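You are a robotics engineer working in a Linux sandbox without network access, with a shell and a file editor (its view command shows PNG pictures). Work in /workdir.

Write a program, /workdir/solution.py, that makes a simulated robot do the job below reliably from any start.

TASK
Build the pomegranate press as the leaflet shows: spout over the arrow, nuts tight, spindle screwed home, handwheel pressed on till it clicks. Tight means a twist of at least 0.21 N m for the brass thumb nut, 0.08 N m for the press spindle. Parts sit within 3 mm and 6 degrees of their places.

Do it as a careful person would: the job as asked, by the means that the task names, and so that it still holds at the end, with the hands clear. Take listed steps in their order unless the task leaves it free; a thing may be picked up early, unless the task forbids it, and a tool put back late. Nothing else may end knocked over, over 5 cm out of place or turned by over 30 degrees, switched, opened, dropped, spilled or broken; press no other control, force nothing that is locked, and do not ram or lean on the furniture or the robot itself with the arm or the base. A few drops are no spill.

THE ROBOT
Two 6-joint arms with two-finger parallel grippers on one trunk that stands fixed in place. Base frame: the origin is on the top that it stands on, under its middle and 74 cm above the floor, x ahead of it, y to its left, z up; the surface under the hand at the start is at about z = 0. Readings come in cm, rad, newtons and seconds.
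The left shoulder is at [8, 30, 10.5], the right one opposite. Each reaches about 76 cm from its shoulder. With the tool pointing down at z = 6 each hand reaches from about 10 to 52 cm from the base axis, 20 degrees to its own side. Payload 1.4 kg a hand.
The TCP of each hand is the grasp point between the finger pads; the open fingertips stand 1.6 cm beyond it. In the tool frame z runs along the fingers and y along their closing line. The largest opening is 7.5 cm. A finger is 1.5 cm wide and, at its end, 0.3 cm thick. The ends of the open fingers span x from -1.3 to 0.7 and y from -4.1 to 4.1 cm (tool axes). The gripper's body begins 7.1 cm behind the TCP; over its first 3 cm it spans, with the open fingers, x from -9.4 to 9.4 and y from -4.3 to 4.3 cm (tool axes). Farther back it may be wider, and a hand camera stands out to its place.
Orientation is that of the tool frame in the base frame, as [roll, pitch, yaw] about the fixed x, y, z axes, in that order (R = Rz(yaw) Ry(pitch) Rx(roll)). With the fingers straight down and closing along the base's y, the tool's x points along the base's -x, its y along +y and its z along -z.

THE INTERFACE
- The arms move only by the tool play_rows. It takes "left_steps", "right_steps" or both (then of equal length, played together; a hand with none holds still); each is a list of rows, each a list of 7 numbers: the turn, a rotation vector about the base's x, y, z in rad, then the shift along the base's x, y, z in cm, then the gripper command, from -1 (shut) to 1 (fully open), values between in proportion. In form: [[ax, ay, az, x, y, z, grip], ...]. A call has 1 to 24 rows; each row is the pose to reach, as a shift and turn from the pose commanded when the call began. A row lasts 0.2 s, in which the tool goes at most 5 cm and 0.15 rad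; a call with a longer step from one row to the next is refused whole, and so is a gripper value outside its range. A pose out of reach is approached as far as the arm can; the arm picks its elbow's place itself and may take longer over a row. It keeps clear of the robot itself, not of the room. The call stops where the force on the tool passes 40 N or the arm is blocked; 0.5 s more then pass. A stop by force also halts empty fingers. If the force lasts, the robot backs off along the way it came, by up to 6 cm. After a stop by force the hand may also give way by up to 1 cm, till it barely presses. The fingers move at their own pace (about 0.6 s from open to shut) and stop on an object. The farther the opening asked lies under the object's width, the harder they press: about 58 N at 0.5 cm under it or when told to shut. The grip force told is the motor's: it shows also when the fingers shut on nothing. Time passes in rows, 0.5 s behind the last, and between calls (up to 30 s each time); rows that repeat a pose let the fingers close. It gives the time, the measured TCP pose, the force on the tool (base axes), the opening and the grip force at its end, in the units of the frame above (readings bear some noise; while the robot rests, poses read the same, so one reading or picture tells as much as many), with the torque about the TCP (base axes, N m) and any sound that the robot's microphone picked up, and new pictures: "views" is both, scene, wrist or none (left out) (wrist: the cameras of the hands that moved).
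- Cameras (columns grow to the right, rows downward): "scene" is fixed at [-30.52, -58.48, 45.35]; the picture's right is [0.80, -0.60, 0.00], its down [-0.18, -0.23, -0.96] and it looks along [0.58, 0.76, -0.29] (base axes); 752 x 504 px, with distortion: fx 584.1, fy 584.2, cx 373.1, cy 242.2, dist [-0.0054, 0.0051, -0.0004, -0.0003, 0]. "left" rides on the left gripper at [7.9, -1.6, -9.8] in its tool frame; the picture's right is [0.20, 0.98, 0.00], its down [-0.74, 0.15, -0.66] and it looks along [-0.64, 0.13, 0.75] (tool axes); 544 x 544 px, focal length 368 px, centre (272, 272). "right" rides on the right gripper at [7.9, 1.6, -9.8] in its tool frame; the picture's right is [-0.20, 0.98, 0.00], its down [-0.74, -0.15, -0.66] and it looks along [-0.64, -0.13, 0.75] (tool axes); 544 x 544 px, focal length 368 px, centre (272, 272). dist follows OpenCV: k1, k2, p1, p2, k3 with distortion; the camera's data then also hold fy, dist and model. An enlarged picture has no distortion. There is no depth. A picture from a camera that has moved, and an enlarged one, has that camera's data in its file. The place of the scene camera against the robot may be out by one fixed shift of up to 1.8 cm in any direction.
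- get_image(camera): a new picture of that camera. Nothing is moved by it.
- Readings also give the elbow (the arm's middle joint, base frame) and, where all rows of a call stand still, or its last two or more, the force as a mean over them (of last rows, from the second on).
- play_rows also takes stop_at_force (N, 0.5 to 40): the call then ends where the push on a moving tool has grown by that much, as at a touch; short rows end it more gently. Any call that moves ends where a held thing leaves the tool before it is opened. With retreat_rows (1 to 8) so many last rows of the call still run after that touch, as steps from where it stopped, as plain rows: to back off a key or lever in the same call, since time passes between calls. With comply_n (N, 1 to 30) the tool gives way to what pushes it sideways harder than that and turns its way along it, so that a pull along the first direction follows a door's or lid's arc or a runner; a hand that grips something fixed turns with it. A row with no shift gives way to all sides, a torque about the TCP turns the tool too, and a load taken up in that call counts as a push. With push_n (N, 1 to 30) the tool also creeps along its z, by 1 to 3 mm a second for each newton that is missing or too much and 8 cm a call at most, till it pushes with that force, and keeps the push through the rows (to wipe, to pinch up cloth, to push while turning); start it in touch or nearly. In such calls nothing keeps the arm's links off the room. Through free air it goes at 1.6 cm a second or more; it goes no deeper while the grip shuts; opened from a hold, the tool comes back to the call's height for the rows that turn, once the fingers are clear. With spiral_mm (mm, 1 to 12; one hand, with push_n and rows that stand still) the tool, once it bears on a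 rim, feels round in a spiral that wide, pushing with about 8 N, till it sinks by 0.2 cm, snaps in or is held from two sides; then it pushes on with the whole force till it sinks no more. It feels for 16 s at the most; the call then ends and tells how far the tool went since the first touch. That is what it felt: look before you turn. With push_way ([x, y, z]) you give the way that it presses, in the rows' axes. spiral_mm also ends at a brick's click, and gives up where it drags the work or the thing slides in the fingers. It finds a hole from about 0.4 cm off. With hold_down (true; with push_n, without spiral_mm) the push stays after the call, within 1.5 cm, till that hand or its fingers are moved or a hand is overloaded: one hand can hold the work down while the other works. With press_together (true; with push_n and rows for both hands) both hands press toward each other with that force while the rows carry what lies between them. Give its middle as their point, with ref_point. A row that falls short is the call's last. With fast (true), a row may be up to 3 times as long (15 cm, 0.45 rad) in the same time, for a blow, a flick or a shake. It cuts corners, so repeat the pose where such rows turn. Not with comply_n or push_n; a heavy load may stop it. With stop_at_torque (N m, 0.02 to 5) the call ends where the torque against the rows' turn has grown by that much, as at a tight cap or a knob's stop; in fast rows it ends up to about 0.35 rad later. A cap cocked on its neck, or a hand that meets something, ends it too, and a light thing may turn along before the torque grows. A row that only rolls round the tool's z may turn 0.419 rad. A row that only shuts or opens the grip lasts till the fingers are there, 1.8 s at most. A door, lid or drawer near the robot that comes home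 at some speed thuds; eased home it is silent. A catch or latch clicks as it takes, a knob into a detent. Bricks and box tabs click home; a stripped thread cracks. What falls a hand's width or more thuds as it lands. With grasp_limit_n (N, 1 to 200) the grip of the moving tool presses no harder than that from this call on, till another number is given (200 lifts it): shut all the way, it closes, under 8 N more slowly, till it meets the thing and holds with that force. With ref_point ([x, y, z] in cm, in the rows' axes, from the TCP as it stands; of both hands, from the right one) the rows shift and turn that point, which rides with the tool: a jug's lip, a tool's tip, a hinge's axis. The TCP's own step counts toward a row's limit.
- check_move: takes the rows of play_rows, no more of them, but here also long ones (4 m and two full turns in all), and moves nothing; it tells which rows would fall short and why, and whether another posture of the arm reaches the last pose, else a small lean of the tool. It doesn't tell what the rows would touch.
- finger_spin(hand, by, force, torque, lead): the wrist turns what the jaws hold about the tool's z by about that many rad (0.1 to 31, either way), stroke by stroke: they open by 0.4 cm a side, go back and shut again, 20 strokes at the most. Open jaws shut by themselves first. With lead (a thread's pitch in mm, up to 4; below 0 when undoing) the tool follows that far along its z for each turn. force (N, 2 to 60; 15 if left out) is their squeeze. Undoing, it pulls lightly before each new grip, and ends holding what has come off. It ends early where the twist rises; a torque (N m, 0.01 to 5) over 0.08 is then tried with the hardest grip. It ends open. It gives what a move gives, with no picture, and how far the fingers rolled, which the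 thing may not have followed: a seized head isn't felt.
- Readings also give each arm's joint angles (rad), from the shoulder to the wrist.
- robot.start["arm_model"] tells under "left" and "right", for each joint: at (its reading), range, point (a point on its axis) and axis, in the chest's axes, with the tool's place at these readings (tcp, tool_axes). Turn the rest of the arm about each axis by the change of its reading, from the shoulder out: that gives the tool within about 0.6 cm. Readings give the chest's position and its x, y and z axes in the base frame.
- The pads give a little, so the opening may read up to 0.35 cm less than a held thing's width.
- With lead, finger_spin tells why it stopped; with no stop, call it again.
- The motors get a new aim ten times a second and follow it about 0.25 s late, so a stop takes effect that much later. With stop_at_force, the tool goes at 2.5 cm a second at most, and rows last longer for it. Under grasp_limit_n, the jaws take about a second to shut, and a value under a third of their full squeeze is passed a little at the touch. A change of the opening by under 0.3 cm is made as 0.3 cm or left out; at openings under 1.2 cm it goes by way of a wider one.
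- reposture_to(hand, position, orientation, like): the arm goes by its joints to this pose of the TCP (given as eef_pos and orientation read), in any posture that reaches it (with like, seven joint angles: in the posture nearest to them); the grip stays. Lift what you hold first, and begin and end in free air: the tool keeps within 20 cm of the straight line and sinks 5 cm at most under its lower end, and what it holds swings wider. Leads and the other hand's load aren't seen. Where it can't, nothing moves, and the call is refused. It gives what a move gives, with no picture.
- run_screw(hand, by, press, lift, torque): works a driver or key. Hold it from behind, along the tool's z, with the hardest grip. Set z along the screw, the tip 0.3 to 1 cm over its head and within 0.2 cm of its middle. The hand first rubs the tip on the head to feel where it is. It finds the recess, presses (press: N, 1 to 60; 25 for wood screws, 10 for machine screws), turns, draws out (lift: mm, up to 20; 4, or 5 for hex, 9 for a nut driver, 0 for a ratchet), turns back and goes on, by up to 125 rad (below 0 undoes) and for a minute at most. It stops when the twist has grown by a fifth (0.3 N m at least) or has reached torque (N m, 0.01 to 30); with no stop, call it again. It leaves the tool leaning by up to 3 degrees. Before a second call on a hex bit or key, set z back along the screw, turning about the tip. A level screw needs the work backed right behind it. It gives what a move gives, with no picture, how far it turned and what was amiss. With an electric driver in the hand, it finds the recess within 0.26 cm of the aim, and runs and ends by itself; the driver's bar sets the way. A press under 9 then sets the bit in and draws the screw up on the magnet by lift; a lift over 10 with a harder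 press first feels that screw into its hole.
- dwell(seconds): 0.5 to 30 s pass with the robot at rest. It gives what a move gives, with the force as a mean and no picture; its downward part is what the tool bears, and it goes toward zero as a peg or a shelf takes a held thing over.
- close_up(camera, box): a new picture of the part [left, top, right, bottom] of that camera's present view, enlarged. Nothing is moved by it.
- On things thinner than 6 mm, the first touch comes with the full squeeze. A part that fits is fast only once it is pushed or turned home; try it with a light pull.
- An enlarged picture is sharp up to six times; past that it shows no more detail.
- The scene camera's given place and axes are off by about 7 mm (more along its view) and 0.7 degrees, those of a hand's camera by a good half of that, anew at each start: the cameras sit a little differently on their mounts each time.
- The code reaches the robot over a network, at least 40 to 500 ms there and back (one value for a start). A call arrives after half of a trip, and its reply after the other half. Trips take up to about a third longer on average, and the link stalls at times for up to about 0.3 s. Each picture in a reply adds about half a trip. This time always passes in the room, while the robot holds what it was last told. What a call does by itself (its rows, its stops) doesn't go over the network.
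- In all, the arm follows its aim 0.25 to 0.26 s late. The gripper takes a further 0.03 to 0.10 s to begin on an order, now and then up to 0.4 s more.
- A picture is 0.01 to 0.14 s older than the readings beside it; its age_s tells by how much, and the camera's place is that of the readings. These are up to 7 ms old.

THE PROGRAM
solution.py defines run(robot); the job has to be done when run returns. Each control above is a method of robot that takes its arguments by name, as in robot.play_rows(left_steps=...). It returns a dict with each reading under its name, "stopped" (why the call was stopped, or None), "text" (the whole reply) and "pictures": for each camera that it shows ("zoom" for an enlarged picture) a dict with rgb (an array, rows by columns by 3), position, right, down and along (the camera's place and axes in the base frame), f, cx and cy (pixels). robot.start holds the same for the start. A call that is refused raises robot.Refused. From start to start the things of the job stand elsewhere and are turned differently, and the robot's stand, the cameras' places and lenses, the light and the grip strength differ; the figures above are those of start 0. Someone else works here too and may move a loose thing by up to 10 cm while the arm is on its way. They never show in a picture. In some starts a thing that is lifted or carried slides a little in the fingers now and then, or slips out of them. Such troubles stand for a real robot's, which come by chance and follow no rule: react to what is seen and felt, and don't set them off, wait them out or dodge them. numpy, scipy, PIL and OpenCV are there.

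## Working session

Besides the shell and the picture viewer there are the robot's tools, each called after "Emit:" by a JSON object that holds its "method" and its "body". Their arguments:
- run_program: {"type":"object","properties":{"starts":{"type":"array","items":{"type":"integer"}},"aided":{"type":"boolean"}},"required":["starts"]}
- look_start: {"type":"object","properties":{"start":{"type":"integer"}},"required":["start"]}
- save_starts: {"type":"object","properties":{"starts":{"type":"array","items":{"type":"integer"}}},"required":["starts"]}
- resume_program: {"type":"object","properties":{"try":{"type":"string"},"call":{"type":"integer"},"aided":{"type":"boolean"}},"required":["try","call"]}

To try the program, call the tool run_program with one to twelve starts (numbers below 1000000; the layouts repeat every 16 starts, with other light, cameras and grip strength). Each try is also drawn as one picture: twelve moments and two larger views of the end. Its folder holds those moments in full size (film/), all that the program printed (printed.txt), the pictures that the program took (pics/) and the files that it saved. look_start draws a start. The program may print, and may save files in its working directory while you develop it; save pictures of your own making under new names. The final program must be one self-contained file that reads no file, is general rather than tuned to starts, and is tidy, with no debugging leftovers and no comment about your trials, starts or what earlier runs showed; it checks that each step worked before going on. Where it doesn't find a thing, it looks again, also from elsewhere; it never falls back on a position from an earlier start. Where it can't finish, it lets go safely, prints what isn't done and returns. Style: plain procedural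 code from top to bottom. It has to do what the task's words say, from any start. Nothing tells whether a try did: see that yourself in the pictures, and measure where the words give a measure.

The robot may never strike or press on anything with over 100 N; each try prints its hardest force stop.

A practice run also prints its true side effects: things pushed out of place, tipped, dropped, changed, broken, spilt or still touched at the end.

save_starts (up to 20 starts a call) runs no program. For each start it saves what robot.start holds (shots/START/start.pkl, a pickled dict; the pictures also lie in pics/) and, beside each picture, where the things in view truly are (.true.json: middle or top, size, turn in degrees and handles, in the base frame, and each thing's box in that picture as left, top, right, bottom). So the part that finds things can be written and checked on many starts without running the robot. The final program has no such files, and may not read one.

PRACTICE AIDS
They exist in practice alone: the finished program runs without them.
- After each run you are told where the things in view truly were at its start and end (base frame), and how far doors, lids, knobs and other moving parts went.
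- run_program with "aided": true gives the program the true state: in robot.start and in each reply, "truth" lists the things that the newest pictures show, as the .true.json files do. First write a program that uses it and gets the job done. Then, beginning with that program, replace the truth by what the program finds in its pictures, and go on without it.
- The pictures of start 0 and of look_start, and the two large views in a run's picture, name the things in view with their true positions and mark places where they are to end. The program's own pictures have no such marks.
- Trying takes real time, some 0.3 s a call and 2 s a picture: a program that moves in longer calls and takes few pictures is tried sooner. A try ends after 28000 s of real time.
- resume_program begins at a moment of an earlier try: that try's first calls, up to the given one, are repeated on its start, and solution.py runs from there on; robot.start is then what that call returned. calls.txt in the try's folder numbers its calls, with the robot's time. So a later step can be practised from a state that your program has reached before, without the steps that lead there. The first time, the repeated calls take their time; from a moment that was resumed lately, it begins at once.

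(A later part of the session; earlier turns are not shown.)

```bash
cd /workdir; ls; ls dev tmp runs; cat dev/kin.py; cat dev/exp_base.py
```

```text
__pycache__
dev
pics
runs
shots
solution.py
start0
tmp
dev:
ba.py
dimfit.py
dims.py
e1.py
e2.py
e3.py
errfit.py
exp_base.py
geo.py
kin.py
mk.sh
tools.py

runs:
002_start1
003_start9
004_start10
004_start8
005_start1
005_start10
006_start10
007_start10
007_start20
007_start25
007_start3

tmp:
a.png
b.png
f1.pkl
f1.py
f2.pkl
f2.py
m0.png
m1.png
m2.png
m3.png
mont.py
t.py
import numpy as np
from scipy.spatial.transform import Rotation
SIGN={'left':1.0,'right':-1.0}
LOW=np.array([-2.583,-1.536,0.035,-1.536,0.035,-2.059]); HIGH=np.array([3.019,2.059,3.054,1.536,3.107,2.059])
DOWN=np.diag([-1.,1,-1])
def rx(a): c,s=np.cos(a),np.sin(a); return np.array([[1,0,0],[0,c,-s],[0,s,c]])
def ry(a): c,s=np.cos(a),np.sin(a); return np.array([[c,0,s],[0,1,0],[-s,0,c]])
def rz(a): c,s=np.cos(a),np.sin(a); return np.array([[c,-s,0],[s,c,0],[0,0,1]])
def pose(R=np.eye(3),p=(0,0,0)):
    T=np.eye(4);T[:3,:3]=R;T[:3,3]=p;return T
inv=np.linalg.inv
def rotvec(R): return Rotation.from_matrix(R).as_rotvec()
def rotmat(v): return Rotation.from_rotvec(v).as_matrix()
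def chain(side,q):
    s=SIGN[side]; A=rz(-s*q[0]); j2=np.array([6,30*s,10.5])+A@[2,0,0]
    j3=j2+A@ry(q[1])@[0,0,26.4]; j4=j3+A@ry(q[1]+q[2]-np.pi/2)@[24.5,0,6.0]
    B=A@ry(q[1]+q[2]+q[3]-np.pi); w=j4+B@[0,0,-7.4]
    R=B@rx(s*(q[4]-np.pi/2))@rz(s*q[5])@DOWN
    return j2,j3,j4,w,pose(R,w+R@[4.4,0,16.63])
def fk(side,q): return chain(side,q)[4]
def ik(side,T):
    s=SIGN[side]; R=T[:3,:3]; w=T[:3,3]-R@[4.4,0,16.63]-[6,30*s,10.5]
    az=np.arctan2(w[1],w[0]); M=rz(-az)@R@DOWN
    th=np.arctan2(M[0,2],M[2,2]); ph=-np.arcsin(np.clip(M[1,2],-1,1)); ps=np.arctan2(M[1,0],M[1,1])
    r=np.hypot(w[0],w[1])-2+7.4*np.sin(th); h=w[2]+7.4*np.cos(th)
    a,b=26.4,np.hypot(24.5,6.0); d=np.hypot(r,h)
    if d>a+b-0.01 or d<2: return None
    q2=np.arctan2(r,h)-np.arccos((a*a+d*d-b*b)/(2*a*d))
    q3=np.pi-np.arccos((a*a+b*b-d*d)/(2*a*b))+np.arctan2(6.0,24.5)
    return np.array([-s*az,q2,q3,th+np.pi-q2-q3,np.pi/2+s*ph,s*ps])
def margin(q): return -1 if q is None else min((q-LOW).min(),(HIGH-q).min())
def read_pose(r,side): return pose(Rotation.from_euler('xyz',r[side+'_orientation']).as_matrix(),r[side+'_eef_pos'])
def read_q(r,side): return np.delete(np.array(r[side+'_joint angles']),2)
def cam_pose(p): 
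    R=np.array([p['right'],p['down'],p['along']]).T; u,_,v=np.linalg.svd(R); return pose(u@v,p['position'])
import pickle
LOG=[]; S={}
def call(name,**kw):
    r=getattr(S['robot'],name)(**kw)
    LOG.append(dict(name=name,kw=kw,tag=S.get('tag'),cmd={k:v.copy() for k,v in S['cmd'].items()},r={k:(v if k!='pictures' else {a:{c:d for c,d in b.items() if c!='rgb'} for a,b in v.items()}) for k,v in r.items()}))
    if 'left_eef_pos' in r: S['r']=r
    return r
def init(robot):
    S['robot']=robot; S['r']=robot.start; S['grip']={'left':1,'right':1}
    S['cmd']={s:read_pose(robot.start,s) for s in SIGN}
def dump(): pickle.dump(LOG,open('log.pkl','wb'))
def play(side,poses,grip=None,**kw):
    if grip is not None: S['grip'][side]=grip
    for i in range(0,len(poses),24):
        C=S['cmd'][side]; part=poses[i:i+24]
        rows=[[*map(float,rotvec(T[:3,:3]@C[:3,:3].T)),*map(float,T[:3,3]-C[:3,3]),S['grip'][side]] for T in part]
        S['cmd'][side]=part[-1].copy()
        r=call('play_rows',**{side+'_steps':rows},**(kw if i+24>=len(poses) else {}))
        if r['stopped']: break
    return r
def steps(A,B,lin,ang): return max(1,int(np.ceil(max(np.linalg.norm(B[:3,3]-A[:3,3])/lin,np.linalg.norm(rotvec(B[:3,:3]@A[:3,:3].T))/ang))))
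def line(side,B,lin=2.5,ang=0.12,hold=0,**kw):
    A=S['cmd'][side]; n=steps(A,B,lin,ang); v=rotvec(B[:3,:3]@A[:3,:3].T)
    return play(side,[pose(rotmat(v*k/n)@A[:3,:3],A[:3,3]+(B[:3,3]-A[:3,3])*k/n) for k in range(1,n+1)]+[B]*hold,**kw)
def joint(side,q,hold=0,**kw):
    q0=ik(side,S['cmd'][side]); n=1
    while True:
        P=[fk(side,q0+(q-q0)*k/n) for k in range(n+1)]
        if all(steps(a,b,3.5,0.13)==1 for a,b in zip(P,P[1:])): break
        n+=1
    return play(side,P[1:]+[P[-1]]*hold,**kw)
def tool(p,yaw=0,pitch=0,roll=0): return pose(rz(np.radians(yaw))@ry(-np.radians(pitch))@rx(np.radians(roll))@DOWN,p)
def cam_in_tool(side):
    r=S['robot'].start; return inv(read_pose(r,side))@cam_pose(r['pictures'][side])
def view_q(side,eye,target,minz,q0=None,TC=None):
    TC=cam_in_tool(side) if TC is None else TC
    d=np.array(target,float)-eye; d/=np.linalg.norm(d); a=np.cross(d,[1,0.01,0]); a/=np.linalg.norm(a); R0=np.array([a,np.cross(d,a),d]).T
    best=None
    for k in np.radians(np.arange(0,360,5)):
        T=pose(R0@rz(k),eye)@inv(TC); q=ik(side,T); m=margin(q)
        if m<0.05 or T[2,3]<minz: continue
        c=-min(m,0.3)+(0.1*np.abs(q-q0).sum() if q0 is not None else 0)
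        if best is None or c<best[0]: best=(c,q)
    return None if best is None else best[1]
```

```bash
cd /workdir; cat dev/geo.py; cat dev/dims.py; cat dev/e3.py
```

```text
import cv2
def slab(a,b,r,z0,z1,hole=0.0,at=None,draw='tbs',solid=True,f=0.04):
    return dict(a=a,b=b,r=r,z0=z0,z1=z1,hole=hole,T=np.eye(4) if at is None else at,draw=draw,solid=solid,f=f)
def disc(r,z0,z1,**kw): return slab(r,r,r,z0,z1,**kw)
def at(x=0,y=0,z=0,turn=0): return pose(rz(np.radians(turn)),(x,y,z))
def apply(T,P): return P@T[:3,:3].T+T[:3,3]
def outline(a,b,r,step):
    P,N=[],[]
    for k,(cx,cy) in enumerate(((1,1),(-1,1),(-1,-1),(1,-1))):
        c=np.array([cx*(a-r),cy*(b-r)])
        n=int(r*np.pi/2/step+0.7) if r<min(a,b)-1e-3 else max(3,int(r*np.pi/2/step+0.7))
        t=(k+(np.arange(n)+0.5)/max(n,1))*np.pi/2; d=np.c_[np.cos(t),np.sin(t)]
        P.append(c+r*d);N.append(d)
        t=(k+1)*np.pi/2; d=np.array([np.cos(t),np.sin(t)]); length=2*((a,b)[k%2]-r); n=int(length/step+0.7)
        P.append(c+r*d+np.outer((np.arange(n)+0.5)/max(n,1)*length,[-d[1],d[0]]));N.append(np.tile(d,(n,1)))
    return np.vstack(P),np.vstack(N)
def slab_edges(s,eye,step):
    """points, directions, outward way, kind (0 outline, 1 crease)"""
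    eye=apply(inv(s['T']),eye); out=[]; a,b,r,f=s['a'],s['b'],s['r'],s['f']
    def add(P,N1,N2):
        D=np.cross(N1,N2); V=eye-P; V/=np.linalg.norm(V,axis=1)[:,None]; u,w=(V*N1).sum(1),(V*N2).sum(1)
        M=np.cross(D,V); M/=np.linalg.norm(M,axis=1)[:,None]+1e-9; M*=np.sign((M*(N1+N2)).sum(1))[:,None]
        crease=(u>0)&(w>0); M[crease]=((N1+N2)*0.7071)[crease]
        kind=np.where(crease,1,0)+np.where((u>0)|(w>0),0,-9)+np.where(crease&(np.minimum(u,w)<0.08),-9,0)
        out.append(np.c_[P-f*(N1+N2)+f*M,D,M,kind])
    for key,z,nz in (('t',s['z1'],1),('b',s['z0'],-1),('T',s['z1'],1),('B',s['z0'],-1),('c',s['z1'],1)):
        if key in s['draw']:
            P,N=outline(a,b,r,step) if key in 'tbc' else outline(s['hole'],s['hole'],s['hole'],step)
            N=N*(1 if key in 'tb' else -1)
            add(np.c_[P,np.full(len(P),z)],np.c_[N,np.zeros(len(P))],np.tile([0.,0,nz],(len(P),1)))
    if 's' in s['draw']:
        n=max(1,int((s['z1']-s['z0'])/step+0.3)); z=s['z0']+(np.arange(n)+0.5)/n*(s['z1']-s['z0'])
        for cx,cy in ((1,1),(-1,1),(-1,-1),(1,-1)):
            c=np.array([cx*(a-r),cy*(b-r)]); v=eye[:2]-c; d=np.linalg.norm(v)
            for sgn in (1,-1):
                t=np.arctan2(v[1],v[0])+sgn*np.arccos(min(1,r/d)); m=np.array([np.cos(t),np.sin(t),0])
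                ok=m[0]*cx>=0 and m[1]*cy>=0 and d>r
                out.append(np.c_[np.tile(c+r*m[:2],(n,1)),z,np.tile([0,0,1,*m,0 if ok else -9],(n,1))])
            if r<0.2 and r<min(a,b):
                m=np.array([cx,cy,0])*0.7071; ok=min(v[0]*cx,v[1]*cy)>0.15*d
                out.append(np.c_[np.tile(c+r*m[:2],(n,1)),z,np.tile([0,0,1,*m,1 if ok else -9],(n,1))])
    if not out: return np.zeros((0,10))
    E=np.vstack(out); R=s['T'][:3,:3]
    return np.c_[apply(s['T'],E[:,:3]),E[:,3:6]@R.T,E[:,6:9]@R.T,E[:,9]]
def model_edges(model,T,eye,step):
    e=apply(inv(T),eye); E=np.vstack([slab_edges(s,e,step) for s in model]); R=T[:3,:3]
    return np.c_[apply(T,E[:,:3]),E[:,3:6]@R.T,E[:,6:9]@R.T,E[:,9]]
def slab_distance(s,P):
    q=np.abs(P[...,:2])-[s['a']-s['r'],s['b']-s['r']]
    d=np.linalg.norm(np.maximum(q,0),axis=-1)+np.minimum(q.max(-1),0)-s['r']
    if s['hole']: d=np.maximum(d,s['hole']-np.linalg.norm(P[...,:2],axis=-1))
    h=np.maximum(s['z0']-P[...,2],P[...,2]-s['z1'])
    return np.hypot(np.maximum(d,0),np.maximum(h,0))+np.minimum(np.maximum(d,h),0)
def behind(model,T,eye,P,grow=-0.03):
    hid=np.zeros(len(P),bool)
    for s in model:
        if not s['solid']: continue
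        Ti=inv(T@s['T']); e=apply(Ti,eye); V=apply(Ti,P)-e+1e-9; g=max(grow,0)
        t0,t1=(np.array([-s['a'],-s['b'],s['z0']])-g-e)/V,(np.array([s['a'],s['b'],s['z1']])+g-e)/V
        lo,hi=np.maximum(np.minimum(t0,t1).max(1),0),np.minimum(np.maximum(t0,t1).min(1),1-(3*g+0.02)/np.linalg.norm(V,axis=1))
        k=np.flatnonzero((lo<hi)&~hid)
        if len(k):
            t=lo[k,None]+(hi-lo)[k,None]*np.linspace(0.02,0.98,16)
            hid[k]=slab_distance(s,e+t[...,None]*V[k,None]).min(1)<grow
    return hid
def project(p,C,X):
    d=(X-C[:3,3])@C[:3,:3]; z=np.maximum(d[...,2],0.5); x,y=d[...,0]/z,d[...,1]/z
    if 'dist' in p:
        k1,k2,p1,p2,k3=p['dist']; r=np.minimum(x*x+y*y,2); g=1+r*(k1+r*(k2+r*k3)); x,y=x*g+2*p1*x*y+p2*(r+2*x*x),y*g+p1*(r+2*y*y)+2*p2*x*y
    return np.stack([p['cx']-0.5+p['f']*x,p['cy']-0.5+p.get('fy',p['f'])*y],-1)
def prep(p):
    if 'img' not in p:
        L=np.log(cv2.GaussianBlur(p['rgb'].astype(np.float32),(0,0),0.7)+25)
        p['img']=np.dstack([L.mean(2),2*(L[...,0]-L[...,1]),1.5*(L[...,1]-L[...,2])]).astype(np.float32)
    return p['img']
def profiles(p,uv,n,reach):
    t=np.arange(-reach-1,reach+1.01,0.5); tan=n[:,::-1]*[1,-1]; acc=0
    for k in (-1.5,0,1.5):
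        q=(uv[:,None]+k*tan[:,None]+t[None,:,None]*n[:,None]).astype(np.float32)
        acc=acc+cv2.remap(prep(p),q[...,0],q[...,1],cv2.INTER_LINEAR,borderMode=cv2.BORDER_REPLICATE)
    return t[1:-1],np.linalg.norm(acc[:,2:]-acc[:,:-2],axis=2)/3
def nearest_edge(p,uv,n,reach):
    t,g=profiles(p,uv,n,reach); c=g[:,1:-1]; peak=(c>=g[:,:-2])&(c>g[:,2:])
    k=np.argmax(peak*np.sqrt(c)*np.exp(-0.5*(t[1:-1]/(0.6*reach))**2),1)+1; i=np.arange(len(g))
    a,b,c=g[i,k-1],g[i,k],g[i,k+1]
    return t[k]+0.25*np.clip((a-c)/np.minimum(a-2*b+c,-1e-6),-1,1),b*peak[i,k-1]
def edge_maps(p,spread):
    if spread not in p:
        if 0 not in p:
            gx,gy=cv2.Sobel(prep(p),-1,1,0,scale=0.125),cv2.Sobel(prep(p),-1,0,1,scale=0.125)
            xx,yy,xy=(gx*gx).sum(2),(gy*gy).sum(2),(gx*gy).sum(2)
            g=[np.sqrt(np.maximum((xx-yy)*np.float32(np.cos(2*a))+2*xy*np.float32(np.sin(2*a))-0.5*(xx+yy),0)) for a in np.arange(12)*np.pi/12]
            p[0]=np.array([m*m/(m*m+0.03**2) for m in g])
        if spread:
            k=cv2.getStructuringElement(cv2.MORPH_ELLIPSE,(spread|1,spread|1))
            p[spread]=np.array([cv2.GaussianBlur(cv2.dilate(m,k),(0,0),spread/2) for m in p[0]])
    return p[spread]
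def score(p,uv,bins,w,spread):
    m=edge_maps(p,spread); u=np.rint(uv).astype(np.int32)
    return m[bins,u[...,1].clip(0,m.shape[1]-1),u[...,0].clip(0,m.shape[2]-1)]@w/w.sum()
def search(p,uv,n,w,J,rng,count=2500):
    """J: N x 2 x k pixel motion for unit-normal unknowns"""
    bins=np.rint(np.arctan2(n[:,1],n[:,0])*12/np.pi).astype(int)%12
    A=J.reshape(-1,J.shape[2]); _,s,V=np.linalg.svd(A,full_matrices=False); s=s/np.sqrt(len(uv)); keep=s>0.25
    if not keep.any(): return np.zeros(J.shape[2]),score(p,uv,bins,w,2)
    s,V=s[keep],V[keep]; B=(A@V.T).astype(np.float32); uv=uv.astype(np.float32)
    x=rng.normal(0,1.2,(count,len(s))); x[0]=0
    for spread in (8,8,4,4,2,2,0,0):
        if spread>1.5*s[0] and spread>2: continue
        v=score(p,uv+(x.astype(np.float32)@B.T).reshape(len(x),-1,2),bins,w,spread)-0.004*(x*x).sum(1)
        top=x[np.argsort(-v)[:max(8,len(x)//40)]]
        x=np.vstack([top,np.repeat(top,20,0)+rng.normal(0,1,(20*len(top),len(s)))*np.minimum(max(spread,1)*0.6/s,0.7)])
    return x[0]@V,v.max()
D=dict(base_a=11.55,base_b=7.7,base_r=2.0,base_z0=2.2,base_z1=3.5,base_p=9.5,base_pr=0.8,base_sh=15.8,base_top=19.6,base_tr=0.4,base_cone=4.7,base_lug=7.6,
 floor_r=5.7,floor_h=1.8,floor_in=3.3,floor_sr=4.3,floor_sa=1.7,floor_sb=0.6,
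 hoop_r=5.55,hoop_h=1.8,hoop_in=4.0,
 bar_a=10.9,bar_b=1.7,bar_r=1.5,bar_h=1.6,bar_p=9.5,bar_hr=0.5,bar_mr=0.65,
 pan_r=7.0,pan_h=2.2,pan_in=6.75,pan_sz=0.9,pan_sr=0.5,pan_sl=9.4,
 plunger_r=3.85,plunger_h=1.2,plunger_sr=1.1,plunger_top=8.3,
 stave_a=1.45,stave_b=0.4,stave_h=7.5,nut_r=1.4,nut_h=2.0,nut_in=0.45,washer_r=1.2,washer_in=0.48,washer_h=0.3)
def models(D):
    M={}
    M['base']=[slab(D['base_a'],D['base_b'],D['base_r'],D['base_z0'],D['base_z1'],f=0.15)]
    for s in (1,-1):
        M['base']+=[disc(D['base_pr'],D['base_cone'],D['base_sh'],at=at(s*D['base_p']),draw='ts'),disc(D['base_tr'],D['base_sh'],D['base_top'],at=at(s*D['base_p']),draw='ts',f=0.1),disc(1.1,D['base_z1'],D['base_cone'],at=at(s*D['base_p']),draw='')]
    M['floor']=[disc(D['floor_r'],0,D['floor_h'],hole=D['floor_in'],draw='tbsT')]+[slab(D['floor_sa'],D['floor_sb'],0.02,0.5,D['floor_h'],at=at(turn=45*k)@at(0,D['floor_sr']),draw='c',solid=False,f=0) for k in range(8)]
    M['hoop']=[disc(D['hoop_r'],0,D['hoop_h'],hole=D['hoop_in'],draw='tbsT',f=0.08)]
    M['bar']=[slab(D['bar_a'],D['bar_b'],D['bar_r'],0,D['bar_h'],f=0.1)]+[disc(r,0,D['bar_h'],at=at(x),draw='c',solid=False,f=0) for x,r in ((D['bar_p'],D['bar_hr']),(-D['bar_p'],D['bar_hr']),(0,D['bar_mr']))]
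    M['pan']=[disc(D['pan_r'],0,D['pan_h'],hole=D['pan_in'],draw='tbsT'),disc(6.9,0,0.2,draw=''),disc(D['pan_sr'],7.0,D['pan_sl'],at=pose(rx(np.pi/2),(0,0,D['pan_sz'])),draw='ts')]
    M['plunger']=[disc(D['plunger_r'],0,D['plunger_h'],f=0.1),disc(D['plunger_sr'],D['plunger_h'],D['plunger_top'],draw='ts')]
    M['stave']=[slab(D['stave_a'],D['stave_b'],0.06,1.5,D['stave_h'],draw='ts',f=0.06)]
    M['nut']=[disc(D['nut_r'],0,D['nut_h'],hole=D['nut_in'],draw='tbsT')]
    M['washer']=[disc(D['washer_r'],0,D['washer_h'],hole=D['washer_in'],draw='tbT')]
    return M
KIND={'juice pan':'pan','basket floor':'floor','oak stave':'stave','basket hoop':'hoop','pressing plunger':'plunger','crossbar':'bar','washer':'washer','brass thumb nut':'nut'}
def truth_objs(truth,scene):
    out=[]
    for t in truth:
        if t['name'] in KIND and t['tilt']<3:
            v=np.array([*t['centre'][:2],np.radians(t['yaw'])]); v[:2]+=(1.2 if t['name']=='juice pan' else 0)*np.array([-np.sin(v[2]),np.cos(v[2])]); out.append(dict(kind=KIND[t['name']],scene=scene,v=v.copy(),v0=v,z=t['foot_top_z'][0],sig=[0.03,0.03,0.005]))
    return out
def run(robot):
    init(robot)
    for g in (0,-1,1):
        call('play_rows',left_steps=[[0,0,0,0,0,0,g]]*2,right_steps=[[0,0,0,0,0,0,g]]*2,views='wrist')
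    T={t['name']:np.array(t['centre']) for t in robot.start['truth']}
    if T['crossbar'][1]>20: dump(); return
    P=tool([33,36,14],0,15)
    S['tag']='repost'
    r=call('reposture_to',hand='left',position=list(P[:3,3]),orientation=list(Rotation.from_matrix(P[:3,:3]).as_euler('xyz'))); S['cmd']['left']=P; print(r['text'])
    q0=ik('left',P); S['tag']='steps'
    for d in list(range(1,11))+list(range(9,-11,-1))+list(range(-9,1)):
        play('left',[fk('left',q0+np.radians(0.2*d))])
    S['tag']='dwell'
    for k in range(3): call('dwell',seconds=1)
    S['tag']='big'
    for d in (3,-3,3,0,-3,0,8,0,-8,0):
        joint('left',q0+np.radians(d)*np.array([1,.3,-.3,.5,1,1]),hold=0); call('dwell',seconds=0.5)
    S['tag']='go'
    joint('left',ik('left',tool([30,43,14],20,10))); S['grip']['left']=-1
    line('left',tool([30,43,4],20,10),hold=3)
    S['tag']='press'
    for k in range(16): line('left',tool([30,43,4-0.3*k],20,10),hold=2)
    line('left',tool([30,43,4],20,10),hold=3)
    S['tag']='stop'
    r=line('left',tool([30,43,0],20,10),lin=0.3,stop_at_force=6); print(r['text'])
    S['tag']='after'
    r=call('play_rows',left_steps=[[0,0,0,0,0,0,-1]]*3); r=call('play_rows',left_steps=[[0,0,0,0,0,3,-1]]*3)
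    S['tag']='push'
    r=call('play_rows',left_steps=[[0,0,0,0,0,-2.5,-1]]*3)
    r=call('play_rows',left_steps=[[0,0,0,0,0,0,-1]]*12,push_n=5); print(r['text'])
    S['tag']='after'
    r=call('play_rows',left_steps=[[0,0,0,0,0,0,-1]]*3); r=call('play_rows',left_steps=[[0,0,0,0,0,3,-1]]*3)
    dump(); print('.'*1500)
```

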